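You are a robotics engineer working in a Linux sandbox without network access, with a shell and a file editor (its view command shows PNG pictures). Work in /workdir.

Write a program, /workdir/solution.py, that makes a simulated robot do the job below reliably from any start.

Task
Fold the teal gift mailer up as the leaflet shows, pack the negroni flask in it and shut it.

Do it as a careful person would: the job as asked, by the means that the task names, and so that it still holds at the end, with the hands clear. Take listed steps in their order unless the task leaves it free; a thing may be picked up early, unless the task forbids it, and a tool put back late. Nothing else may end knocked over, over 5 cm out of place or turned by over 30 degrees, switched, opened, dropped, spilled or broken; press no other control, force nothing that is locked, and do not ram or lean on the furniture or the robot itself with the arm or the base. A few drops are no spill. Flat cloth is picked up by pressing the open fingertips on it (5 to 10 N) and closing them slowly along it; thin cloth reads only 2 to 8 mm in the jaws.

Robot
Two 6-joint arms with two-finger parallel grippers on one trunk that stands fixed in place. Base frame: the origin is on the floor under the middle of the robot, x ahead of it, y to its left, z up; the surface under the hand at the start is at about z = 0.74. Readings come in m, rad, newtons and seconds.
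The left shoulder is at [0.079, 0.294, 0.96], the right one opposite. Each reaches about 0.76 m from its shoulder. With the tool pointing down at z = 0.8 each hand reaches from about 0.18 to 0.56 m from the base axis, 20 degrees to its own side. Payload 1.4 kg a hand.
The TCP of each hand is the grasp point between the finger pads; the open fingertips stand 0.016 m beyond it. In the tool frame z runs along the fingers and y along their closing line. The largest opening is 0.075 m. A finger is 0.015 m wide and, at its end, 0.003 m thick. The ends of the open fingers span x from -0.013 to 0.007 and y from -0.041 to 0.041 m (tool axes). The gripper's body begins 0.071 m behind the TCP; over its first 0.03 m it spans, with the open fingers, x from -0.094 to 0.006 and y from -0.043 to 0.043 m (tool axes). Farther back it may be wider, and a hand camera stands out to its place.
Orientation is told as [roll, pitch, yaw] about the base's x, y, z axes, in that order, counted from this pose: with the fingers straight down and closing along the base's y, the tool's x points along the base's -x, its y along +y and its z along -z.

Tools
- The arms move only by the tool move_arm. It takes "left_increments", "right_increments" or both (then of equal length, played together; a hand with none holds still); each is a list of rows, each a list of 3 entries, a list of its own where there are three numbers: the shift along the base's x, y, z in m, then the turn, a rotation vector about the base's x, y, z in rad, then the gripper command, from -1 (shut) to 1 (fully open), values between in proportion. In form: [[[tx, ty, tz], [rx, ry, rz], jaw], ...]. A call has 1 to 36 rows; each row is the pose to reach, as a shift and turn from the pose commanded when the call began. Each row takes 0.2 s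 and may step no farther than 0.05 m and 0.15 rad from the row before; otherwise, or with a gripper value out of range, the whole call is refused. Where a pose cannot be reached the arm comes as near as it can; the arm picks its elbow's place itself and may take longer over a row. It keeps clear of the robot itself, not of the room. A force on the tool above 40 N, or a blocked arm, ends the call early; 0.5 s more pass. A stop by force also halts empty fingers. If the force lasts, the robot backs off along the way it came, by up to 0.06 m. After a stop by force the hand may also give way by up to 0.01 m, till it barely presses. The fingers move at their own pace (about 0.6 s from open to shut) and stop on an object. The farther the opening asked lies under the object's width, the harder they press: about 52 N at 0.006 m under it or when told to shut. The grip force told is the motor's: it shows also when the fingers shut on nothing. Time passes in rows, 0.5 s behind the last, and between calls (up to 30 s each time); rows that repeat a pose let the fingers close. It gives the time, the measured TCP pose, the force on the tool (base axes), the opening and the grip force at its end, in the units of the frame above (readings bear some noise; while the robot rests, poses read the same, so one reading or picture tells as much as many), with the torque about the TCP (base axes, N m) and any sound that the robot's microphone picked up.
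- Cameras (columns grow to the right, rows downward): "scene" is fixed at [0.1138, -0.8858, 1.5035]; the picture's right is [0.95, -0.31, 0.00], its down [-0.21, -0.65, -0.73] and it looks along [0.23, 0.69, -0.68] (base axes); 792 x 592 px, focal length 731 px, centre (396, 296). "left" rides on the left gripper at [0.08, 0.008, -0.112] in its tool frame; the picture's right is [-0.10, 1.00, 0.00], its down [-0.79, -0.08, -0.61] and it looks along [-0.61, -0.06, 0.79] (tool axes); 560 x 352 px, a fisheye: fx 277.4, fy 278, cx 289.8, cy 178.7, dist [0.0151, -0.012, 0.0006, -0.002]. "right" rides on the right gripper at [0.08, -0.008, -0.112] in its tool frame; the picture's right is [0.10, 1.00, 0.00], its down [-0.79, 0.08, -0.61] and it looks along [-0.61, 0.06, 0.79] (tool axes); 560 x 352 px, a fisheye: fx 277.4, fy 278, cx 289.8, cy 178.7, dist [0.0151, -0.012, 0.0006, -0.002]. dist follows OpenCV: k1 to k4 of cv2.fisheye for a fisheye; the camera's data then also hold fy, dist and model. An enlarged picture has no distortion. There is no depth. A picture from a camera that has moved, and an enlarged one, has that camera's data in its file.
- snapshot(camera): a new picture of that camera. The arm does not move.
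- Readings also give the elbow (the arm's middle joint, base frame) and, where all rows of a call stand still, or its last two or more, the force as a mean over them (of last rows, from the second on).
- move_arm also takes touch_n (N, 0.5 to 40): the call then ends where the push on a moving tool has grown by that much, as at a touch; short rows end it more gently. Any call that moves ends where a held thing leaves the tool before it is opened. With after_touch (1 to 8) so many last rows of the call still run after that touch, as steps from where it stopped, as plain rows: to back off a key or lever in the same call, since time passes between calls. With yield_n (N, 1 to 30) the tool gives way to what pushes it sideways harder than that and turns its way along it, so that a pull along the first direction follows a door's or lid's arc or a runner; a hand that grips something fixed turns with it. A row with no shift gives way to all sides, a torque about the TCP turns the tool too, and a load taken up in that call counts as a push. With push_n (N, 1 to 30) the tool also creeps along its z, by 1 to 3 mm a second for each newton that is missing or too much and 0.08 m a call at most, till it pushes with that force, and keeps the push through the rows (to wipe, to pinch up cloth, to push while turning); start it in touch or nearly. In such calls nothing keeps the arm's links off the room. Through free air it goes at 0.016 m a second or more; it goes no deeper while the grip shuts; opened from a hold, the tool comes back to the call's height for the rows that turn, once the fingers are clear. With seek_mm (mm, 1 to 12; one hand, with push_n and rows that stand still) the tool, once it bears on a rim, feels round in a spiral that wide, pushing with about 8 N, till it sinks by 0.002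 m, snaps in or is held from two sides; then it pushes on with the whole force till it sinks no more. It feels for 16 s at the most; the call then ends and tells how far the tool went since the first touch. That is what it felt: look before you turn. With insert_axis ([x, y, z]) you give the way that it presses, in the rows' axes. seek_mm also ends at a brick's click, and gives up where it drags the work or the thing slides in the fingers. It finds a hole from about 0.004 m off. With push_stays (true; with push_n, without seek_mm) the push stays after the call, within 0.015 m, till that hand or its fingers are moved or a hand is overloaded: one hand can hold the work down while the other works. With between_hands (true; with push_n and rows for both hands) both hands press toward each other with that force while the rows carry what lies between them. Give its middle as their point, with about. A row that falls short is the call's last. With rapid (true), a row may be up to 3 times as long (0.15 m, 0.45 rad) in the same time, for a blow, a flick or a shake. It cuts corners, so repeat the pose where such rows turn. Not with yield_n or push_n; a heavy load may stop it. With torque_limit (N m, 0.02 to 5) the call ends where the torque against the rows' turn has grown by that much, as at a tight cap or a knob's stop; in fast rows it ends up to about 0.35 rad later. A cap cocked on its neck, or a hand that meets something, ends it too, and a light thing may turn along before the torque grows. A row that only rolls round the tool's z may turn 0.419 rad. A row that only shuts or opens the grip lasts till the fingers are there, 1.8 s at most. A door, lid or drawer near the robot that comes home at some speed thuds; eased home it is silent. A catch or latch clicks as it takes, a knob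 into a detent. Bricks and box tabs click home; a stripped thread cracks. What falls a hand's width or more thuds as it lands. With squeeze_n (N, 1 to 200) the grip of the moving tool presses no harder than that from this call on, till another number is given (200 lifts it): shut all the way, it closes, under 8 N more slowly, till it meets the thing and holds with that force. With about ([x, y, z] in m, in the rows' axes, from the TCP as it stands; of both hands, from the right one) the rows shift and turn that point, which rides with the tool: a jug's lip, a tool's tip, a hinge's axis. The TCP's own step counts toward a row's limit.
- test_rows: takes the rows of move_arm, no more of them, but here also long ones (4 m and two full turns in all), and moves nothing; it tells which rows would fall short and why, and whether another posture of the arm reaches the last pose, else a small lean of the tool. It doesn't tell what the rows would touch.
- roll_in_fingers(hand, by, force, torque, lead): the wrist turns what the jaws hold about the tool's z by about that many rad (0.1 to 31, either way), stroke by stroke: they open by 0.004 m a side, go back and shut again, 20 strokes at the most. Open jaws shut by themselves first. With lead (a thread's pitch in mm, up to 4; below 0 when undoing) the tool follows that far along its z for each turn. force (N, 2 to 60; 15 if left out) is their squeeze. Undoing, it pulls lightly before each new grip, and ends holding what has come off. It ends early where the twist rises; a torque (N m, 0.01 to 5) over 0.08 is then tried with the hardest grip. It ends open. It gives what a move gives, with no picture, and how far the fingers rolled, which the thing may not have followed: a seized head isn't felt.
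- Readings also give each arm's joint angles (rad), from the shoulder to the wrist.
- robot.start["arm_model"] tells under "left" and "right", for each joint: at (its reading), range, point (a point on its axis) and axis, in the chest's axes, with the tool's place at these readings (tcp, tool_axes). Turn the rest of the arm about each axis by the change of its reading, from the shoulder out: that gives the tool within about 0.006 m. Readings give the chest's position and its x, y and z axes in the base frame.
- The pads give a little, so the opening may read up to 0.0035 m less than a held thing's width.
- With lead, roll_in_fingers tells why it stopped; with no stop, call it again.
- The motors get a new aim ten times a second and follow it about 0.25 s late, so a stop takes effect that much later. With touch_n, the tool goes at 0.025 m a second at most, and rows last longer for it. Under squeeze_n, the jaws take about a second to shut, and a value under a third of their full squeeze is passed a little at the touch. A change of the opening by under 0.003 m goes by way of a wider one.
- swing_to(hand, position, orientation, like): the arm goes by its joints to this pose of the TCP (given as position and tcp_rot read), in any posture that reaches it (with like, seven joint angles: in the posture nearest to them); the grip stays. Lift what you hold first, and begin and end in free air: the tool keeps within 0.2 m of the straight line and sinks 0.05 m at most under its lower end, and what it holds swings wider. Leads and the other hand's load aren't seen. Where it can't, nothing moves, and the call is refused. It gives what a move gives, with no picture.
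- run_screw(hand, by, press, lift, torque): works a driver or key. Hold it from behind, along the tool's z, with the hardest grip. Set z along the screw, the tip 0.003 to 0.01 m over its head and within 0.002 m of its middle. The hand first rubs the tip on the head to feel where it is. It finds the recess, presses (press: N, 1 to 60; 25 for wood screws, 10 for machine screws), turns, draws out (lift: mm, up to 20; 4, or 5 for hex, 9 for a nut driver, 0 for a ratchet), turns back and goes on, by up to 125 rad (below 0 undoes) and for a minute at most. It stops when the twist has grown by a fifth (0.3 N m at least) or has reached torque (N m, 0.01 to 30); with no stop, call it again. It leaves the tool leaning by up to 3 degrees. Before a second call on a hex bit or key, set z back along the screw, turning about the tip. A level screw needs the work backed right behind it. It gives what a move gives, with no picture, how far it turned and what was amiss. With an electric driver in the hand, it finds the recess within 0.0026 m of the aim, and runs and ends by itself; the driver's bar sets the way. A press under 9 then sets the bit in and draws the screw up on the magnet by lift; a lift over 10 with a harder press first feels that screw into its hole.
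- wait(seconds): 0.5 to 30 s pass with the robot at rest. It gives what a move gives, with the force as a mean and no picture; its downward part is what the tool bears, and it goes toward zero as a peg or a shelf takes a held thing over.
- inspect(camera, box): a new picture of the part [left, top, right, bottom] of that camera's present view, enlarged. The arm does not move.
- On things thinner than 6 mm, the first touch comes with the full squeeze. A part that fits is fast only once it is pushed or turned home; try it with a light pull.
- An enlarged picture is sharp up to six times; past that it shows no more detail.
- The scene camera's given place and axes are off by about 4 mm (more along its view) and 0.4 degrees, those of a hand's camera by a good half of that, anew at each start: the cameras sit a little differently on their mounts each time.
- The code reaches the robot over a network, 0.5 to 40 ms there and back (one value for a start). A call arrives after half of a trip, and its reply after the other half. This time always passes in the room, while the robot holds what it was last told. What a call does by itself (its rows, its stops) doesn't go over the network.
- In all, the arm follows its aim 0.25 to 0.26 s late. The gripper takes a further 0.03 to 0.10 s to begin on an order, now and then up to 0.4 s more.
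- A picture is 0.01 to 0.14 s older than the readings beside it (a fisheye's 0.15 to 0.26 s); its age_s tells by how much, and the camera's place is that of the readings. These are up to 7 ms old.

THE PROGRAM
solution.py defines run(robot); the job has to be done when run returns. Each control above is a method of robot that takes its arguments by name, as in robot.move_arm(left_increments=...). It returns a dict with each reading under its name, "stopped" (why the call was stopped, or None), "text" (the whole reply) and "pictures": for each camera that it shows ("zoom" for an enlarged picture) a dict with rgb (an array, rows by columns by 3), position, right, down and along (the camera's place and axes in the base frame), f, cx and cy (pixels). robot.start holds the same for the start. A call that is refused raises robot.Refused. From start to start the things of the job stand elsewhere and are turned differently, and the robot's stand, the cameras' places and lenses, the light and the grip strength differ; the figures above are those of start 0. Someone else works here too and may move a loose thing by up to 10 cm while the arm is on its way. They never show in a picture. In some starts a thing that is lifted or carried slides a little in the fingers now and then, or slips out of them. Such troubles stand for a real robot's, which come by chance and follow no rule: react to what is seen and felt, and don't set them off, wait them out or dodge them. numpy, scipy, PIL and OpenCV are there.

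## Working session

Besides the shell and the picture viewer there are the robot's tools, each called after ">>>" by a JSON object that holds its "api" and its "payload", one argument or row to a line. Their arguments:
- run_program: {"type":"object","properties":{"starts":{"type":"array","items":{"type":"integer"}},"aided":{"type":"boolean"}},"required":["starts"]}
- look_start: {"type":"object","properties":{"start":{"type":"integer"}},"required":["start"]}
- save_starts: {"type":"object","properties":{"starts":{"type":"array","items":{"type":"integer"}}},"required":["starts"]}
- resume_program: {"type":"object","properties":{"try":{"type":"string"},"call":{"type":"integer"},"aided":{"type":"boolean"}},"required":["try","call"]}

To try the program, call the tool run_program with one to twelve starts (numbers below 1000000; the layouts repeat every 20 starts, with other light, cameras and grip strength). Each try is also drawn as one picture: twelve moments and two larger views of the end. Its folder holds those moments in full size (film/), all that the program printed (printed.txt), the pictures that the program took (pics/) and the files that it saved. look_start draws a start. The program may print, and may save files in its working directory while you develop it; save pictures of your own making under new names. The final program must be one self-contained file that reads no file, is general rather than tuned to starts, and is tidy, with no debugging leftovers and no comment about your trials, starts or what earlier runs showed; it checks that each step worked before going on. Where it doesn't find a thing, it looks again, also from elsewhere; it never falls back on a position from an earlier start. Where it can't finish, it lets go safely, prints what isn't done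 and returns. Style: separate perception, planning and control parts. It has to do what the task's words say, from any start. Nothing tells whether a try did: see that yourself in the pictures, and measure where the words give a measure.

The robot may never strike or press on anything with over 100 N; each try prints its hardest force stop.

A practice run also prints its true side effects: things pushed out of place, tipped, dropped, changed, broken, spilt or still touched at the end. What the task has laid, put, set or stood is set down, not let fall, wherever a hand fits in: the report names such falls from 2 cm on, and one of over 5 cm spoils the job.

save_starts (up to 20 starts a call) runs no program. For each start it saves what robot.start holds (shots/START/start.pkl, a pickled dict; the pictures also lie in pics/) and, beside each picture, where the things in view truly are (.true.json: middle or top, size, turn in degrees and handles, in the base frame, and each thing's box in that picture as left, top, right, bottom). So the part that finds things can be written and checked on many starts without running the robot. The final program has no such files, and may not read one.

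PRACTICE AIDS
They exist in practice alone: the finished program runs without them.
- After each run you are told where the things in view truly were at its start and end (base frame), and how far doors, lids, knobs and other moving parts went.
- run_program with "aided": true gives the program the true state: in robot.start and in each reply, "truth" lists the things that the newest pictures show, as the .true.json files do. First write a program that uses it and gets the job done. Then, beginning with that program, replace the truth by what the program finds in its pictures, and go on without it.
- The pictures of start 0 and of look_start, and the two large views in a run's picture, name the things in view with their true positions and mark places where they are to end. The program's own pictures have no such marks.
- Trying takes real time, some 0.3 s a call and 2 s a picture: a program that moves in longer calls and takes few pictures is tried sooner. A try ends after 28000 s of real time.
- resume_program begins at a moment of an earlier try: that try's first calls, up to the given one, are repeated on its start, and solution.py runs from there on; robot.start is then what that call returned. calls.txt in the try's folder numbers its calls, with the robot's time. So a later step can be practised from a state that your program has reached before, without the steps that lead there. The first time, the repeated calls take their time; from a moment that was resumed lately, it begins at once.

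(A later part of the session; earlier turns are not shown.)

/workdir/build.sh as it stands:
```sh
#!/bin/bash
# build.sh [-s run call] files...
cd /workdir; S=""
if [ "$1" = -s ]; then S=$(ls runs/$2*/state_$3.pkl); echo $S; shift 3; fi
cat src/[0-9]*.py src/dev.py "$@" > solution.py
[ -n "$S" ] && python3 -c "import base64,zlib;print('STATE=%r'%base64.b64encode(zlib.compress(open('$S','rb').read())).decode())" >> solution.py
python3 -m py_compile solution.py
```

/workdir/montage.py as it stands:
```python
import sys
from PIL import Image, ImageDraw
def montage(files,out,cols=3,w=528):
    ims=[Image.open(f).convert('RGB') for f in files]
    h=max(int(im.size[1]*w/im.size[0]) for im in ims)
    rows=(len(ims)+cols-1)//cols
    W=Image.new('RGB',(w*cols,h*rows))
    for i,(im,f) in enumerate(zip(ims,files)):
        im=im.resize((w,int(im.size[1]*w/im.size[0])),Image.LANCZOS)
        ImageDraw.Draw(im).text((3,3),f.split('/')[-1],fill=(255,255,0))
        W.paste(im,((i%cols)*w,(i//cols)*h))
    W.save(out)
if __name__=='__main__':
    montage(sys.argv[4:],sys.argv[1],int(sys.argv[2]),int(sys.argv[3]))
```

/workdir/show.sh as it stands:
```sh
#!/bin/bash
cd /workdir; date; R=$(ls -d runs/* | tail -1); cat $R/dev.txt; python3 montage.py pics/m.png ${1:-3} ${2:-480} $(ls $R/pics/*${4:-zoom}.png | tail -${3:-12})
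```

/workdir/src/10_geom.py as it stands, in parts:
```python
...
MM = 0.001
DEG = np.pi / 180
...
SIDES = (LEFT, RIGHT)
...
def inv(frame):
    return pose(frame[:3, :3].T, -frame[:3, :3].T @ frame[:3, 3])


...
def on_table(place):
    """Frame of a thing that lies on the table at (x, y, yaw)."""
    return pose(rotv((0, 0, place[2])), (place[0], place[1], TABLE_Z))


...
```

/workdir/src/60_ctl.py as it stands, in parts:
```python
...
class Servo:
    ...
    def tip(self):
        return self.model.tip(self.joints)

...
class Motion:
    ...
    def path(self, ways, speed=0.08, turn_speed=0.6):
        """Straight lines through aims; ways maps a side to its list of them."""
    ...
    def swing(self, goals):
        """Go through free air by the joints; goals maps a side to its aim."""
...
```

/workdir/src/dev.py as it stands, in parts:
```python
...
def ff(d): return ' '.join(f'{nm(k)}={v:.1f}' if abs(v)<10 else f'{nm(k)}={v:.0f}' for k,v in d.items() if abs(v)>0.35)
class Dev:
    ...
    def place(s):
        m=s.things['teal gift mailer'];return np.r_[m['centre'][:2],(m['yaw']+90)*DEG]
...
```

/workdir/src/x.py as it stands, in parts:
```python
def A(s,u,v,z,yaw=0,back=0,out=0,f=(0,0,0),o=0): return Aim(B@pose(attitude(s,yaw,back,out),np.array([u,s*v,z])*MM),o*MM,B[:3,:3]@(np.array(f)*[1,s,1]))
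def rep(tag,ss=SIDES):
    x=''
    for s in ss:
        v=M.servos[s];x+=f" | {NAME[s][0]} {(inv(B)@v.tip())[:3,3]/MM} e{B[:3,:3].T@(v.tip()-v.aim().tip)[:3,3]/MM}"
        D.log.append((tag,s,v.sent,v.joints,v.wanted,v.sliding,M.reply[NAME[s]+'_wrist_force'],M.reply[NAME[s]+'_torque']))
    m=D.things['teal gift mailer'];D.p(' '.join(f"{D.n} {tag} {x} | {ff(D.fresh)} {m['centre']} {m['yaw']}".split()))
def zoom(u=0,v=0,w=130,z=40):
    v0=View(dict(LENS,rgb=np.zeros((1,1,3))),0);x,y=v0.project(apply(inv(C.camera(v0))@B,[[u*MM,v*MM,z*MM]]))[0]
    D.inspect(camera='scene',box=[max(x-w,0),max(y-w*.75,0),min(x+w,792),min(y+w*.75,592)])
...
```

>>> {"api": "resume_program", "payload": {
  "try": "011_start0",
  "call": 61,
  "aided": true
}}

```text
start 0: the program ran to its end; ended at 164 s after 73 calls; force stops 0; side effects: gift is still touched; picture: runs/022_start0/film.png
truly, at the start (base frame, m): teal gift mailer middle [0.29, -0.026, 0.741], turned -94.0 degrees; negroni flask middle [0.45, 0.341, 0.753], turned 97.0 degrees; teal gift mailer inside top [0.294, -0.026, 0.743], turned -94.0 degrees; teal gift mailer left inner wall middle [0.303, 0.156, 0.741], turned to 0.0 degrees (shut 90.0, open 0.0); teal gift mailer left wall top middle [0.301, 0.126, 0.741], turned to 0.0 degrees (shut 90.0, open 0.0); teal gift mailer left outer wall middle [0.299, 0.095, 0.741], turned to -0.0 degrees (shut 90.0, open 0.0); teal gift mailer left back ear middle [0.378, 0.082, 0.741], turned to 0.0 degrees (shut 90.0, open 0.0); teal gift mailer right outer wall middle [0.282, -0.146, 0.741], turned to -0.0 degrees (shut 90.0, open 0.0); teal gift mailer right front ear middle [0.203, -0.133, 0.741], turned to -0.0 degrees (shut 90.0, open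 0.0); teal gift mailer front wall middle [0.209, -0.02, 0.741], turned to 0.0 degrees (shut 90.0, open 0.0); teal gift mailer left front ear middle [0.218, 0.093, 0.741], turned to -0.0 degrees (shut 90.0, open 0.0); teal gift mailer right wall top middle [0.28, -0.177, 0.741], turned to 0.0 degrees (shut 90.0, open 0.0); teal gift mailer left lid wing middle [0.459, 0.065, 0.741], turned to 0.0 degrees (shut 90.0, open 0.0); teal gift mailer right back ear middle [0.363, -0.144, 0.741], turned to 0.0 degrees (shut 90.0, open 0.0); teal gift mailer back wall middle [0.372, -0.031, 0.741], turned to -0.0 degrees (shut 90.0, open 0.0); teal gift mailer right inner wall middle [0.278, -0.207, 0.741], turned to 0.0 degrees (shut 90.0, open 0.0)
truly, at the end (base frame, m): teal gift mailer middle [0.378, -0.004, 0.741], turned -87.0 degrees; negroni flask middle [0.45, 0.341, 0.753], turned 97.0 degrees; teal gift mailer inside top [0.382, -0.003, 0.743], turned -87.0 degrees; teal gift mailer right back ear middle [0.464, -0.112, 0.742], turned to -0.0 degrees (shut 90.0, open 0.0); teal gift mailer left outer wall middle [0.371, 0.117, 0.742], turned to 0.1 degrees (shut 90.0, open 0.0); teal gift mailer right wall top middle [0.387, -0.155, 0.742], turned to 0.1 degrees (shut 90.0, open 0.0); teal gift mailer right outer wall middle [0.385, -0.124, 0.741], turned to -0.0 degrees (shut 90.0, open 0.0); teal gift mailer right inner wall middle [0.388, -0.186, 0.742], turned to 0.2 degrees (shut 90.0, open 0.0); teal gift mailer left back ear middle [0.451, 0.114, 0.742], turned to 0.1 degrees (shut 90.0, open 0.0); teal gift mailer left wall top middle [0.369, 0.148, 0.742], turned to -0.0 degrees (shut 90.0, open 0.0); teal gift mailer back wall middle [0.459, 0.001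, 0.742], turned to 0.0 degrees (shut 90.0, open 0.0); teal gift mailer left front ear middle [0.291, 0.105, 0.742], turned to 0.1 degrees (shut 90.0, open 0.0); teal gift mailer front wall middle [0.297, -0.008, 0.742], turned to 0.0 degrees (shut 90.0, open 0.0); teal gift mailer right lid wing middle [0.546, -0.096, 0.742], turned to 0.1 degrees (shut 90.0, open 0.0); teal gift mailer left inner wall middle [0.367, 0.178, 0.742], turned to -0.0 degrees (shut 90.0, open 0.0); teal gift mailer right front ear middle [0.304, -0.122, 0.742], turned to 0.0 degrees (shut 90.0, open 0.0)
truly, parts that move: teal gift mailer left inner wall turns from 90 (shut) to 0 (open) degrees: 0 at the start, 0 to 0 on the way, -0 at the end; teal gift mailer left wall top turns from 90 (shut) to 0 (open) degrees: 0 at the start, 0 to 0 on the way, -0 at the end; teal gift mailer left outer wall turns from 90 (shut) to 0 (open) degrees: -0 at the start, -0 to 0.1 on the way, 0.1 at the end; teal gift mailer left back ear turns from 90 (shut) to 0 (open) degrees: 0 at the start, 0 to 0.1 on the way, 0.1 at the end; teal gift mailer right outer wall turns from 90 (shut) to 0 (open) degrees: -0 at the start, -0.1 to 3.9 on the way, -0 at the end; teal gift mailer right front ear turns from 90 (shut) to 0 (open) degrees: -0 at the start, -0 to 0.1 on the way, 0 at the end; teal gift mailer front wall turns from 90 (shut) to 0 (open) degrees: 0 at the start, 0 to 0.2 on the way, 0 at the end; teal gift mailer left front ear turns from 90 (shut) to 0 (open) degrees: -0 at the start, -0 to 0.1 on the way, 0.1 at the end
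```

```bash
cd /workdir && ./show.sh 3 420 6 2>/dev/null
```

```text
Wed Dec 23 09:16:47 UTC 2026
--- (0, 0, 3) 30 3
68 (-3.5,2.2:0.5)(4.7,3.1:0.5)(4.5,0.8:0.5) up (4.5,3.4:0.5)(4.5,6.6:0.5)

--- (0, 0, 3) 30 10
77 (-3.4,2.1:0.0)(24.4,5.6:0.0)(22.1,2.4:0.0) up (23.5,7.8:0.0)(22.5,8.8:0.0)

--- (0, 0, 3) 0 3
86 (-3.2,-0.4:0.0)(-1.5,1.6:0.0)(-1.5,0.0:0.0) up (-1.1,1.9:0.0)(-1.3,6.4:0.0)

--- (0, 0, 3) 0 10
95 (-2.7,2.2:0.0)(21.4,5.3:0.0)(19.0,1.1:0.0) up (20.4,4.8:0.0)(21.2,7.0:0.0)

--- (-85, 0, 2) 0 3
104 (-2.5,1.0:0.0)(-1.1,2.4:0.0)(-0.8,0.9:0.0) up (6.8,4.8:0.0)(5.3,7.2:0.0)
Rtop=0.6
--- (-85, 0, 2) 0 10
113 (-1.5,1.4:0.0)(17.5,7.7:0.0)(16.2,2.3:0.0) up (16.5,7.8:0.0)(17.4,10.3:0.0)
Rtop=0.6
--- (-45, 0, 3) 0 5
122 (-3.7,1.2:0.0)(8.3,5.1:0.0)(7.4,1.1:-0.1) up (7.7,5.1:0.0)(8.2,8.2:0.0)
Rtop=0.6
--- (-85, 0, 2) 20 6
131 (-2.2,1.7:0.0)(10.4,4.0:0.0)(9.8,1.1:0.0) up (10.1,5.7:0.0)(10.1,8.7:0.0)
```

```bash
cd /workdir && cat > src/e5.py <<'EOF'
def experiment():
        global B
        D.snapshot(camera='scene');name=('back ear',-1)
        for att,o,lead,f in (((0,0,3),0,3,3),((0,0,3),0,3,7),((0,0,7),60,-29.8,3),((0,0,7),60,-29.8,7),((-85,0,2),0,6,3),((-85,0,2),0,6,7),((-45,0,3),0,6.4,5),((0,0,12),0,3,5)):
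            lift=(o/2)*np.sin(att[2]*DEG) if att[0]==0 else 0
            def P(t,f=0,z=0,r=51): return A(-1,78,90+r*np.cos(t*DEG)+lead,z0+z+lift+r*np.sin(t*DEG),*att,f=(0,-f*np.cos(t*DEG),-f*np.sin(t*DEG)),o=o)
            def now():
                p=(inv(B)@M.servos[-1].tip())[:3,3]/MM;return 141+p[1]+lead,p[2]-lift-z0
            def st(): return '(%.1f,%.1f:%.1f)'%(*now(),51*np.sin(D.folds[name]*DEG)+24*np.sin(D.folds['back']*DEG))
            D.p('---',att,o,f);z0=0
            try:
                M.path({-1:[P(0,0,25,55)]},0.15,1);M.path({-1:[P(0,0,6,54),P(0,0,-2.5,54)]},0.06);x=st();z0=now()[1]
                M.path({-1:[P(0,0,-.3,44),P(0,0,.3,40),P(0,0,.7,38)]},0.04);x+=st()
                M.path({-1:[P(0,f,-2)]},0.04);x+=st()+' up '
                for t in (4,7,10,14,18,24,30):
                    M.path({-1:[P(t,f)]},0.04);x+=st()
                    if t>4 and D.folds[name]<2: break
                D.p(D.n,x)
                if t==30: zoom(76,-141,40,20);D.snapshot(camera='scene')
                M.path({-1:[P(t,r=62),P(45,r=65),P(55,r=60),P(0,0,2,42),P(0,0,2,42)]},0.08);D.wait(seconds=2)
                M.path({-1:[P(0,0,25,42)]},0.1);rep('flat',[])
            except Failed as e: D.p(e)
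EOF
./build.sh -s 011 61 src/x.py src/e5.py
```

```text
runs/011_start0/state_61.pkl
```

>>> {"api": "resume_program", "payload": {
  "try": "011_start0",
  "call": 61,
  "aided": true
}}

```text
start 0: the program ran to its end; ended at 162 s after 73 calls; force stops 0; side effects: gift is still touched; picture: runs/023_start0/film.png
truly, at the start (base frame, m): teal gift mailer middle [0.29, -0.026, 0.741], turned -94.0 degrees; negroni flask middle [0.45, 0.341, 0.753], turned 97.0 degrees; teal gift mailer inside top [0.294, -0.026, 0.743], turned -94.0 degrees; teal gift mailer left inner wall middle [0.303, 0.156, 0.741], turned to 0.0 degrees (shut 90.0, open 0.0); teal gift mailer left wall top middle [0.301, 0.126, 0.741], turned to 0.0 degrees (shut 90.0, open 0.0); teal gift mailer left outer wall middle [0.299, 0.095, 0.741], turned to -0.0 degrees (shut 90.0, open 0.0); teal gift mailer left back ear middle [0.378, 0.082, 0.741], turned to 0.0 degrees (shut 90.0, open 0.0); teal gift mailer right outer wall middle [0.282, -0.146, 0.741], turned to -0.0 degrees (shut 90.0, open 0.0); teal gift mailer right front ear middle [0.203, -0.133, 0.741], turned to -0.0 degrees (shut 90.0, open 0.0); teal gift mailer front wall middle [0.209, -0.02, 0.741], turned to 0.0 degrees (shut 90.0, open 0.0); teal gift mailer left front ear middle [0.218, 0.093, 0.741], turned to -0.0 degrees (shut 90.0, open 0.0); teal gift mailer right wall top middle [0.28, -0.177, 0.741], turned to 0.0 degrees (shut 90.0, open 0.0); teal gift mailer left lid wing middle [0.459, 0.065, 0.741], turned to 0.0 degrees (shut 90.0, open 0.0); teal gift mailer right back ear middle [0.363, -0.144, 0.741], turned to 0.0 degrees (shut 90.0, open 0.0); teal gift mailer back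 wall middle [0.372, -0.031, 0.741], turned to -0.0 degrees (shut 90.0, open 0.0); teal gift mailer right inner wall middle [0.278, -0.207, 0.741], turned to 0.0 degrees (shut 90.0, open 0.0)
truly, at the end (base frame, m): teal gift mailer middle [0.381, -0.005, 0.741], turned -84.0 degrees; negroni flask middle [0.45, 0.341, 0.753], turned 97.0 degrees; teal gift mailer inside top [0.385, -0.004, 0.743], turned -84.0 degrees; teal gift mailer right back ear middle [0.473, -0.11, 0.742], turned to -0.0 degrees (shut 90.0, open 0.0); teal gift mailer left outer wall middle [0.369, 0.116, 0.742], turned to 0.1 degrees (shut 90.0, open 0.0); teal gift mailer right wall top middle [0.397, -0.156, 0.742], turned to 0.3 degrees (shut 90.0, open 0.0); teal gift mailer right outer wall middle [0.394, -0.125, 0.741], turned to -0.0 degrees (shut 90.0, open 0.0); teal gift mailer right inner wall middle [0.4, -0.186, 0.742], turned to 0.3 degrees (shut 90.0, open 0.0); teal gift mailer left back ear middle [0.45, 0.116, 0.742], turned to 0.1 degrees (shut 90.0, open 0.0); teal gift mailer left wall top middle [0.366, 0.146, 0.742], turned to -0.0 degrees (shut 90.0, open 0.0); teal gift mailer back wall middle [0.463, 0.004, 0.742], turned to 0.1 degrees (shut 90.0, open 0.0); teal gift mailer left front ear middle [0.29, 0.1, 0.742], turned to 0.1 degrees (shut 90.0, open 0.0); teal gift mailer front wall middle [0.301, -0.013, 0.742], turned to 0.0 degrees (shut 90.0, open 0.0); teal gift mailer left inner wall middle [0.363, 0.176, 0.742], turned to -0.0 degrees (shut 90.0, open 0.0); teal gift mailer right lid wing middle [0.553, -0.09, 0.742], turned to 0.1 degrees (shut 90.0, open 0.0); teal gift mailer right front ear middle [0.313, -0.126, 0.742], turned to 0.0 degrees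 (shut 90.0, open 0.0)
truly, parts that move: teal gift mailer left inner wall turns from 90 (shut) to 0 (open) degrees: 0 at the start, 0 to 0 on the way, -0 at the end; teal gift mailer left wall top turns from 90 (shut) to 0 (open) degrees: 0 at the start, 0 to 0 on the way, -0 at the end; teal gift mailer left outer wall turns from 90 (shut) to 0 (open) degrees: -0 at the start, -0 to 0.1 on the way, 0.1 at the end; teal gift mailer left back ear turns from 90 (shut) to 0 (open) degrees: 0 at the start, 0 to 0.1 on the way, 0.1 at the end; teal gift mailer right outer wall turns from 90 (shut) to 0 (open) degrees: -0 at the start, -0.1 to 0.2 on the way, -0 at the end; teal gift mailer right front ear turns from 90 (shut) to 0 (open) degrees: -0 at the start, -0 to 0.1 on the way, 0 at the end; teal gift mailer front wall turns from 90 (shut) to 0 (open) degrees: 0 at the start, 0 to 0.2 on the way, 0 at the end; teal gift mailer left front ear turns from 90 (shut) to 0 (open) degrees: -0 at the start, -0 to 0.1 on the way, 0.1 at the end
```

```bash
cd /workdir && ./show.sh 3 420 6 2>/dev/null
```

```text
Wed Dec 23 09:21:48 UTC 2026
--- (0, 0, 3) 0 3
68 (-3.3,2.0:0.2)(9.7,2.0:0.2)(9.2,1.7:0.0) up (7.6,3.9:0.0)(6.4,6.6:0.0)
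71 flat | [0.382, -0.004, 0.741] -84.0
--- (0, 0, 3) 0 7
77 (-4.0,1.8:0.0)(6.8,1.4:0.0)(7.9,1.7:0.0) up (10.9,3.9:0.0)(13.5,7.9:0.0)
80 flat | [0.382, -0.004, 0.741] -84.0
--- (0, 0, 7) 60 3
86 (-2.0,2.3:0.0)(10.1,1.2:0.0)(7.9,2.4:0.0) up (7.0,5.1:0.0)(6.2,6.5:0.0)
89 flat | [0.382, -0.005, 0.741] -84.0
--- (0, 0, 7) 60 7
95 (-3.0,1.9:0.0)(10.7,1.6:0.0)(11.7,3.5:0.0) up (11.8,5.6:0.0)(13.2,7.8:0.0)
98 flat | [0.382, -0.005, 0.741] -84.0
--- (-85, 0, 2) 0 3
104 (-3.5,1.3:0.0)(2.2,1.0:0.0)(1.1,1.6:0.0) up (2.2,3.3:0.0)(3.8,7.3:0.0)
107 flat | [0.382, -0.005, 0.741] -84.0
--- (-85, 0, 2) 0 7
113 (-3.9,1.1:0.0)(-0.9,1.1:0.0)(-1.2,1.5:0.0) up (13.1,6.0:0.0)(12.9,9.4:0.0)
116 flat | [0.382, -0.005, 0.741] -84.0
--- (-45, 0, 3) 0 5
122 (-3.8,1.3:0.0)(4.0,1.4:0.0)(3.6,2.0:0.0) up (7.3,5.1:0.0)(6.9,8.0:0.0)
125 flat | [0.382, -0.005, 0.741] -84.0
--- (0, 0, 12) 0 5
131 (-1.7,2.0:0.0)(5.2,1.4:0.0)(5.0,1.4:0.0) up (7.4,5.9:0.0)(7.5,7.8:0.0)
134 flat | [0.381, -0.005, 0.741] -84.0
```

```bash
cd /workdir && sed -i "s/D.snapshot(camera='scene');name=('back ear',-1)/D.snapshot(camera='scene');name=('back ear',-1);M.path({-1:[A(-1,-122,50,30,90,-8,10)]})/" src/e5.py && ./build.sh -s 011 61 src/x.py src/e5.py
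```

```text
runs/011_start0/state_61.pkl
```

>>> {"api": "resume_program", "payload": {
  "try": "011_start0",
  "call": 61,
  "aided": true
}}

```text
start 0: the program ran to its end; ended at 170 s after 85 calls; force stops 0; side effects: gift is still touched; picture: runs/024_start0/film.png
truly, at the start (base frame, m): teal gift mailer middle [0.29, -0.026, 0.741], turned -94.0 degrees; negroni flask middle [0.45, 0.341, 0.753], turned 97.0 degrees; teal gift mailer inside top [0.294, -0.026, 0.743], turned -94.0 degrees; teal gift mailer left inner wall middle [0.303, 0.156, 0.741], turned to 0.0 degrees (shut 90.0, open 0.0); teal gift mailer left wall top middle [0.301, 0.126, 0.741], turned to 0.0 degrees (shut 90.0, open 0.0); teal gift mailer left outer wall middle [0.299, 0.095, 0.741], turned to -0.0 degrees (shut 90.0, open 0.0); teal gift mailer left back ear middle [0.378, 0.082, 0.741], turned to 0.0 degrees (shut 90.0, open 0.0); teal gift mailer right outer wall middle [0.282, -0.146, 0.741], turned to -0.0 degrees (shut 90.0, open 0.0); teal gift mailer right front ear middle [0.203, -0.133, 0.741], turned to -0.0 degrees (shut 90.0, open 0.0); teal gift mailer front wall middle [0.209, -0.02, 0.741], turned to 0.0 degrees (shut 90.0, open 0.0); teal gift mailer left front ear middle [0.218, 0.093, 0.741], turned to -0.0 degrees (shut 90.0, open 0.0); teal gift mailer right wall top middle [0.28, -0.177, 0.741], turned to 0.0 degrees (shut 90.0, open 0.0); teal gift mailer left lid wing middle [0.459, 0.065, 0.741], turned to 0.0 degrees (shut 90.0, open 0.0); teal gift mailer right back ear middle [0.363, -0.144, 0.741], turned to 0.0 degrees (shut 90.0, open 0.0); teal gift mailer back wall middle [0.372, -0.031, 0.741], turned to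 -0.0 degrees (shut 90.0, open 0.0); teal gift mailer right inner wall middle [0.278, -0.207, 0.741], turned to 0.0 degrees (shut 90.0, open 0.0)
truly, at the end (base frame, m): teal gift mailer middle [0.371, -0.002, 0.741], turned -90.0 degrees; negroni flask middle [0.45, 0.341, 0.753], turned 97.0 degrees; teal gift mailer inside top [0.375, -0.002, 0.743], turned -90.0 degrees; teal gift mailer right back ear middle [0.451, -0.116, 0.742], turned to -0.0 degrees (shut 90.0, open 0.0); teal gift mailer left outer wall middle [0.372, 0.119, 0.742], turned to 0.0 degrees (shut 90.0, open 0.0); teal gift mailer left back ear middle [0.452, 0.111, 0.742], turned to 0.1 degrees (shut 90.0, open 0.0); teal gift mailer right wall top middle [0.371, -0.154, 0.742], turned to -0.0 degrees (shut 90.0, open 0.0); teal gift mailer right outer wall middle [0.371, -0.123, 0.741], turned to 0.0 degrees (shut 90.0, open 0.0); teal gift mailer left wall top middle [0.372, 0.15, 0.742], turned to -0.0 degrees (shut 90.0, open 0.0); teal gift mailer right lid wing middle [0.534, -0.105, 0.742], turned to 0.0 degrees (shut 90.0, open 0.0); teal gift mailer back wall middle [0.453, -0.003, 0.741], turned to 0.0 degrees (shut 90.0, open 0.0); teal gift mailer right inner wall middle [0.371, -0.184, 0.742], turned to -0.0 degrees (shut 90.0, open 0.0); teal gift mailer left front ear middle [0.292, 0.111, 0.742], turned to 0.0 degrees (shut 90.0, open 0.0); teal gift mailer front wall middle [0.29, -0.002, 0.742], turned to 0.1 degrees (shut 90.0, open 0.0); teal gift mailer left inner wall middle [0.372, 0.18, 0.742], turned to -0.0 degrees (shut 90.0, open 0.0); teal gift mailer left lid wing middle [0.534, 0.099, 0.742], turned to 0.0 degrees (shut 90.0, open 0.0)
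truly, parts that move: teal gift mailer left inner wall turns from 90 (shut) to 0 (open) degrees: 0 at the start, 0 to 0 on the way, -0 at the end; teal gift mailer left wall top turns from 90 (shut) to 0 (open) degrees: 0 at the start, 0 to 0 on the way, -0 at the end; teal gift mailer left outer wall turns from 90 (shut) to 0 (open) degrees: -0 at the start, -0 to -0 on the way, 0 at the end; teal gift mailer left back ear turns from 90 (shut) to 0 (open) degrees: 0 at the start, 0 to 0.1 on the way, 0.1 at the end; teal gift mailer right outer wall turns from 90 (shut) to 0 (open) degrees: -0 at the start, -0 to -0 on the way, 0 at the end; teal gift mailer right front ear turns from 90 (shut) to 0 (open) degrees: -0 at the start, -0 to -0 on the way, 0 at the end; teal gift mailer front wall turns from 90 (shut) to 0 (open) degrees: 0 at the start, 0 to 0.2 on the way, 0.1 at the end; teal gift mailer left front ear turns from 90 (shut) to 0 (open) degrees: -0 at the start, -0 to -0 on the way, 0 at the end
```

```bash
cd /workdir && ./show.sh 3 420 6 2>/dev/null
```

```text
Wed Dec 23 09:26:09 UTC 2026
--- (0, 0, 3) 0 3
69 (-2.1,-0.3:0.1)(4.8,0.6:0.0)(3.7,1.2:0.2) up (3.5,3.4:1.2)(4.4,7.4:1.2)
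72 flat | [0.372, -0.002, 0.741] -90.0
--- (0, 0, 3) 0 7
81 (-2.7,-0.2:0.0)(4.7,0.6:0.0)(4.6,1.1:0.1) up (4.7,3.0:1.2)(4.6,5.4:3.4)(5.1,8.6:6.7)(6.1,13.1:11.0)(11.1,16.5:0.0)
84 flat | [0.372, -0.002, 0.741] -90.0
--- (0, 0, 7) 60 3
92 (-2.9,-0.2:0.0)(4.5,0.1:0.0)(3.3,1.4:0.1) up (2.5,2.7:0.2)(2.8,5.4:2.8)(3.1,8.0:4.9)(4.0,11.9:0.7)
95 flat | [0.372, -0.002, 0.741] -90.0
--- (0, 0, 7) 60 7
105 (-3.0,-0.1:0.0)(4.4,0.2:0.1)(4.3,1.8:0.1) up (4.3,3.0:0.4)(4.5,5.8:3.4)(4.5,7.2:4.6)(5.2,10.3:7.8)(5.8,14.6:12.2)(11.1,19.4:0.0)
108 flat | [0.372, -0.002, 0.741] -90.0
--- (-85, 0, 2) 0 3
115 (-2.4,-0.6:0.0)(1.0,0.2:0.0)(-0.1,0.4:0.0) up (1.5,2.3:0.0)(1.4,5.9:2.3)(3.1,8.1:1.7)
118 flat | [0.372, -0.002, 0.741] -90.0
--- (-85, 0, 2) 0 7
125 (-3.7,-0.1:0.0)(2.9,0.3:-0.1)(2.2,1.2:0.0) up (2.5,2.1:0.4)(2.5,5.4:3.5)(10.3,11.6:1.5)
128 flat | [0.372, -0.002, 0.741] -90.0
--- (-45, 0, 3) 0 5
134 (-3.5,-0.5:0.0)(1.5,0.3:0.0)(1.3,1.0:0.0) up (3.4,2.6:0.1)(5.2,7.1:1.6)
137 flat | [0.372, -0.002, 0.741] -90.0
--- (0, 0, 12) 0 5
143 (-2.6,-0.1:0.0)(2.8,0.6:0.0)(2.4,1.3:0.0) up (4.0,3.6:0.1)(5.6,7.1:0.7)
146 flat | [0.371, -0.002, 0.741] -90.0
```

```bash
cd /workdir && cat > src/e5.py <<'EOF'
def experiment():
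        global B
        D.snapshot(camera='scene');B0=B;T0=on_table(D.place());first=1
        for att,o,lead,f,sp in (((0,0,3),0,3,12,.04),((0,0,7),60,-29.8,12,.04),((0,0,3),0,3,17,.04),((0,0,3),0,3,8,.1),((0,0,3),0,3,12,.1),((0,0,-5),0,3,12,.04)):
            lift=(o/2)*np.sin(att[2]*DEG);z0={1:0,-1:0};B=on_table(D.place())@inv(T0)@B0
            def P(s,t,f=0,z=0,r=49): return A(s,-76,90+r*np.cos(t*DEG)+lead,z0[s]+z+lift+r*np.sin(t*DEG),*att,f=(0,-f*np.cos(t*DEG),-f*np.sin(t*DEG)),o=o)
            def go(L,sp=0.04): M.path({s:[P(s,*a) for a in L] for s in SIDES},sp)
            def now(s):
                p=(inv(B)@M.servos[s].tip())[:3,3]/MM;return 141-s*p[1]+lead,p[2]-lift-z0[s]
            def st(t): D.p(D.n,t,'(%.1f,%.1f) (%.1f,%.1f)'%(*now(1),*now(-1)),ff(D.fresh),D.things['teal gift mailer']['centre'],D.things['teal gift mailer']['yaw'])
            D.p('---',att,o,f,sp)
            try:
                if first: M.swing({s:P(s,0,0,25,55) for s in SIDES});first=0
                go([(0,0,25,55),(0,0,6,54),(0,0,-2.5,54)],0.06);st('touch');z0={s:now(s)[1] for s in SIDES}
                go([(0,0,-.3,44),(0,0,.3,40),(0,0,.7,38),(0,f,-2),(0,f,-2)]);st('seat')
                go([(t,f,1) for t in ((8,16,24,32) if sp<.05 else (16,32))],sp);st('up')
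                go([(32,0,0,62)]);st('off')
                go([(45,0,0,65),(60,0,0,60),(50,0,0,42),(25,0,0,42),(0,0,2,42),(0,0,2,42)],0.08);D.wait(seconds=2)
                go([(0,0,25,42)],0.1);st('flat')
            except Failed as e: D.p(e)
EOF
./build.sh -s 009 59 src/x.py src/e5.py; timeout 100 python3 dry.py | grep -v table | tail -5
```

```text
runs/009_start0/state_59.pkl
dry done
```

>>> {"api": "resume_program", "payload": {
  "try": "009_start0",
  "call": 59,
  "aided": true
}}

```text
start 0: the program ran to its end; ended at 129 s after 44 calls; force stops 0; side effects: none; picture: runs/025_start0/film.png
truly, at the start (base frame, m): teal gift mailer middle [0.29, -0.026, 0.741], turned -94.0 degrees; negroni flask middle [0.45, 0.341, 0.753], turned 97.0 degrees; teal gift mailer inside top [0.294, -0.026, 0.743], turned -94.0 degrees; teal gift mailer left inner wall middle [0.303, 0.156, 0.741], turned to 0.0 degrees (shut 90.0, open 0.0); teal gift mailer left wall top middle [0.301, 0.126, 0.741], turned to 0.0 degrees (shut 90.0, open 0.0); teal gift mailer left outer wall middle [0.299, 0.095, 0.741], turned to -0.0 degrees (shut 90.0, open 0.0); teal gift mailer left back ear middle [0.378, 0.082, 0.741], turned to 0.0 degrees (shut 90.0, open 0.0); teal gift mailer right outer wall middle [0.282, -0.146, 0.741], turned to -0.0 degrees (shut 90.0, open 0.0); teal gift mailer right front ear middle [0.203, -0.133, 0.741], turned to -0.0 degrees (shut 90.0, open 0.0); teal gift mailer front wall middle [0.209, -0.02, 0.741], turned to 0.0 degrees (shut 90.0, open 0.0); teal gift mailer left front ear middle [0.218, 0.093, 0.741], turned to -0.0 degrees (shut 90.0, open 0.0); teal gift mailer right wall top middle [0.28, -0.177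, 0.741], turned to 0.0 degrees (shut 90.0, open 0.0); teal gift mailer left lid wing middle [0.459, 0.065, 0.741], turned to 0.0 degrees (shut 90.0, open 0.0); teal gift mailer right back ear middle [0.363, -0.144, 0.741], turned to 0.0 degrees (shut 90.0, open 0.0); teal gift mailer back wall middle [0.372, -0.031, 0.741], turned to -0.0 degrees (shut 90.0, open 0.0); teal gift mailer right inner wall middle [0.278, -0.207, 0.741], turned to 0.0 degrees (shut 90.0, open 0.0)
truly, at the end (base frame, m): teal gift mailer middle [0.391, 0.004, 0.742], turned -90.0 degrees; negroni flask middle [0.45, 0.341, 0.753], turned 97.0 degrees; teal gift mailer inside top [0.395, 0.004, 0.743], turned -90.0 degrees; teal gift mailer right front ear middle [0.31, -0.109, 0.745], turned to 8.4 degrees (shut 90.0, open 0.0); teal gift mailer left front ear middle [0.311, 0.117, 0.745], turned to 8.4 degrees (shut 90.0, open 0.0); teal gift mailer left outer wall middle [0.391, 0.125, 0.742], turned to 0.0 degrees (shut 90.0, open 0.0); teal gift mailer right outer wall middle [0.39, -0.117, 0.742], turned to 0.0 degrees (shut 90.0, open 0.0); teal gift mailer left wall top middle [0.391, 0.155, 0.742], turned to 0.2 degrees (shut 90.0, open 0.0); teal gift mailer right wall top middle [0.39, -0.148, 0.742], turned to 0.0 degrees (shut 90.0, open 0.0); teal gift mailer left inner wall middle [0.391, 0.186, 0.742], turned to 0.2 degrees (shut 90.0, open 0.0); teal gift mailer right inner wall middle [0.39, -0.179, 0.742], turned to 0.1 degrees (shut 90.0, open 0.0); teal gift mailer front wall middle [0.309, 0.004, 0.742], turned to 0.0 degrees (shut 90.0, open 0.0); teal gift mailer left back ear middle [0.471, 0.117, 0.742], turned to 0.4 degrees (shut 90.0, open 0.0); teal gift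 mailer right back ear middle [0.47, -0.11, 0.742], turned to 0.1 degrees (shut 90.0, open 0.0); teal gift mailer back wall middle [0.472, 0.003, 0.742], turned to 0.0 degrees (shut 90.0, open 0.0); teal gift mailer left lid wing middle [0.553, 0.105, 0.742], turned to 0.3 degrees (shut 90.0, open 0.0)
truly, parts that move: teal gift mailer left inner wall turns from 90 (shut) to 0 (open) degrees: 0 at the start, 0 to 0.2 on the way, 0.2 at the end; teal gift mailer left wall top turns from 90 (shut) to 0 (open) degrees: 0 at the start, 0 to 0.2 on the way, 0.2 at the end; teal gift mailer left outer wall turns from 90 (shut) to 0 (open) degrees: -0 at the start, -0 to 0.3 on the way, 0 at the end; teal gift mailer left back ear turns from 90 (shut) to 0 (open) degrees: 0 at the start, 0 to 0.4 on the way, 0.4 at the end; teal gift mailer right outer wall turns from 90 (shut) to 0 (open) degrees: -0 at the start, -0 to 0.1 on the way, 0 at the end; teal gift mailer right front ear turns from 90 (shut) to 0 (open) degrees: -0 at the start, -0.1 to 41.7 on the way, 8.4 at the end; teal gift mailer front wall turns from 90 (shut) to 0 (open) degrees: 0 at the start, -0.1 to 0.2 on the way, 0 at the end; teal gift mailer left front ear turns from 90 (shut) to 0 (open) degrees: -0 at the start, -0.1 to 43 on the way, 8.4 at the end
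```

```bash
cd /workdir && ./show.sh 3 420 6 2>/dev/null
```

```text
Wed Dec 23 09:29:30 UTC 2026
--- (0, 0, 3) 0 12 0.04
62 touch (-4.8,-2.1) (-2.1,-0.9)  [0.372, -0.002, 0.742] -90.0
63 seat (7.3,1.0) (2.5,0.8)  [0.374, -0.004, 0.741] -90.0
64 up (12.6,27.7) (11.6,26.7) Rfear=30 Lfear=32 [0.376, -0.002, 0.741] -90.0
65 off (-0.2,32.4) (2.0,33.3) Lfear=10 Rfear=9.2 [0.376, -0.001, 0.742] -91.0
68 flat (10.6,25.3) (10.6,25.0) Lfear=6.6 Rfear=6.6 [0.377, -0.001, 0.742] -91.0
--- (0, 0, 7) 60 12 0.04
69 touch (-4.6,-1.6) (-4.0,-0.5) Rfear=6.6 Lfear=6.6 [0.377, -0.001, 0.742] -91.0
70 seat (7.9,1.7) (3.7,0.7) Rfear=6.7 Lfear=6.9 [0.378, -0.002, 0.742] -91.0
71 up (15.2,26.7) (14.2,27.1) Rfear=38 Lfear=38 [0.379, 0.0, 0.742] -90.0
72 off (-2.5,33.9) (-0.2,32.5) Rfear=16 Lfear=16 [0.378, 0.001, 0.742] -90.0
75 flat (11.4,26.8) (11.8,23.7) Rfear=8.0 Lfear=8.1 [0.378, 0.001, 0.742] -90.0
--- (0, 0, 3) 0 17 0.04
76 touch (-4.9,-2.1) (-4.5,-1.0) Rfear=8.0 Lfear=8.1 [0.378, 0.001, 0.742] -90.0
77 seat (7.0,1.2) (4.2,1.2) Rfear=7.8 Lfear=8.1 [0.379, 0.0, 0.742] -90.0
78 up (16.5,27.5) (15.1,27.7) Lfear=42 Rfear=41 [0.38, 0.001, 0.742] -90.0
79 off (-1.4,32.4) (-1.9,32.8) Lfear=18 Rfear=18 Lbear=0.4 [0.381, 0.001, 0.742] -90.0
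82 flat (10.3,26.4) (10.0,24.7) Rfear=8.2 Lfear=8.4 Lbear=0.4 [0.381, 0.001, 0.742] -90.0
--- (0, 0, 3) 0 8 0.1
83 touch (-6.0,-2.0) (-2.9,-1.2) Rfear=8.2 Lfear=8.4 Lbear=0.4 [0.381, 0.001, 0.742] -90.0
84 seat (4.9,0.6) (3.5,1.2) Rfear=8.3 Lfear=8.3 Lbear=0.4 [0.382, 0.0, 0.742] -90.0
85 up (14.5,27.0) (14.6,27.6) Rfear=40 Lfear=41 Lbear=0.4 [0.387, 0.001, 0.742] -91.0
86 off (-2.0,32.5) (-0.6,33.4) Lfear=16 Rfear=16 Lbear=0.4 [0.385, 0.003, 0.742] -90.0
89 flat (11.3,26.0) (11.3,24.6) Rfear=8.2 Lfear=8.3 Lbear=0.4 [0.385, 0.002, 0.742] -90.0
--- (0, 0, 3) 0 12 0.1
90 touch (-4.6,-2.1) (-4.2,-1.0) Rfear=8.2 Lfear=8.3 Lbear=0.4 [0.385, 0.002, 0.742] -90.0
91 seat (9.3,1.1) (0.5,1.0) Rfear=8.3 Lfear=8.3 Lbear=0.4 [0.388, -0.002, 0.742] -90.0
92 up (17.5,28.6) (14.6,28.0) Rfear=42 Lfear=43 Lbear=0.4 [0.393, 0.001, 0.741] -90.0
93 off (-2.4,33.0) (1.1,34.1) Lfear=18 Rfear=18 Lbear=0.4 [0.389, 0.004, 0.742] -90.0
96 flat (11.7,25.3) (9.5,24.9) Lfear=8.6 Rfear=8.4 Lbear=0.4 [0.389, 0.004, 0.742] -90.0
--- (0, 0, -5) 0 12 0.04
97 touch (-4.3,-1.7) (-3.5,-0.9) Rfear=8.4 Lfear=8.6 Lbear=0.4 [0.389, 0.004, 0.742] -90.0
98 seat (5.0,0.4) (3.3,1.4) Rfear=8.4 Lfear=8.2 Lbear=0.4 [0.388, 0.004, 0.742] -90.0
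99 up (14.7,26.9) (15.4,27.8) Rfear=42 Lfear=41 Lbear=0.4 [0.39, 0.004, 0.742] -90.0
100 off (-2.7,33.8) (-1.8,33.1) Rfear=16 Lfear=15 Lbear=0.4 [0.39, 0.004, 0.742] -90.0
103 flat (9.2,25.6) (9.5,24.5) Rfear=8.4 Lfear=8.4 Lbear=0.4 [0.391, 0.004, 0.742] -90.0
```

```bash
cd /workdir && cat rect.py; python3 -c "
from PIL import Image
print(Image.open('pics/rect.png').size,Image.open('pics/all0.png').size)"
```

```text
import json,numpy as np,cv2
c=np.array([0.2903,-0.0258,0.743]);a=np.radians(-3.95)
R=np.array([[np.cos(a),-np.sin(a),0],[np.sin(a),np.cos(a),0],[0,0,1]])
S=4
us=np.arange(-120*S,280*S)/S;vs=-np.arange(-220*S,220*S)/S
U,V=np.meshgrid(us,vs)
P=np.stack([U,V,0*U],-1)/1000@R.T+c
out=np.zeros(U.shape+(3,),np.uint8)
for k in ['000_scene','009_zoom','010_zoom','011_zoom']:
    j=json.load(open(f'runs/002_start0/pics/{k}.json'));im=cv2.imread(f'runs/002_start0/pics/{k}.png')
    d=P-j['position'];z=d@j['along']
    x=(d@j['right']/z*j['f']+j['cx']-.5).astype('f');y=(d@j['down']/z*j['f']+j['cy']-.5).astype('f')
    w=cv2.remap(im,x,y,cv2.INTER_CUBIC);m=(x>1)&(x<790)&(y>1)&(y<590)
    out[m]=w[m]
cv2.imwrite('pics/rect_raw.png',out)
for u in range(-120,280,20):
    cv2.line(out,((u+120)*S,0),((u+120)*S,out.shape[0]),(0,255,255) if u%100==0 else (200,200,200),1);cv2.putText(out,str(u),((u+120)*S+2,14),0,.5,(0,0,255),1)
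for v in range(-220,220,20):
    cv2.line(out,(0,(220-v)*S),(out.shape[1],(220-v)*S),(0,255,255) if v%100==0 else (200,200,200),1);cv2.putText(out,str(v),(2,(220-v)*S-2),0,.5,(0,0,255),1)
cv2.imwrite('pics/rect.png',out)
(1600, 1760) (1584, 1580)
```

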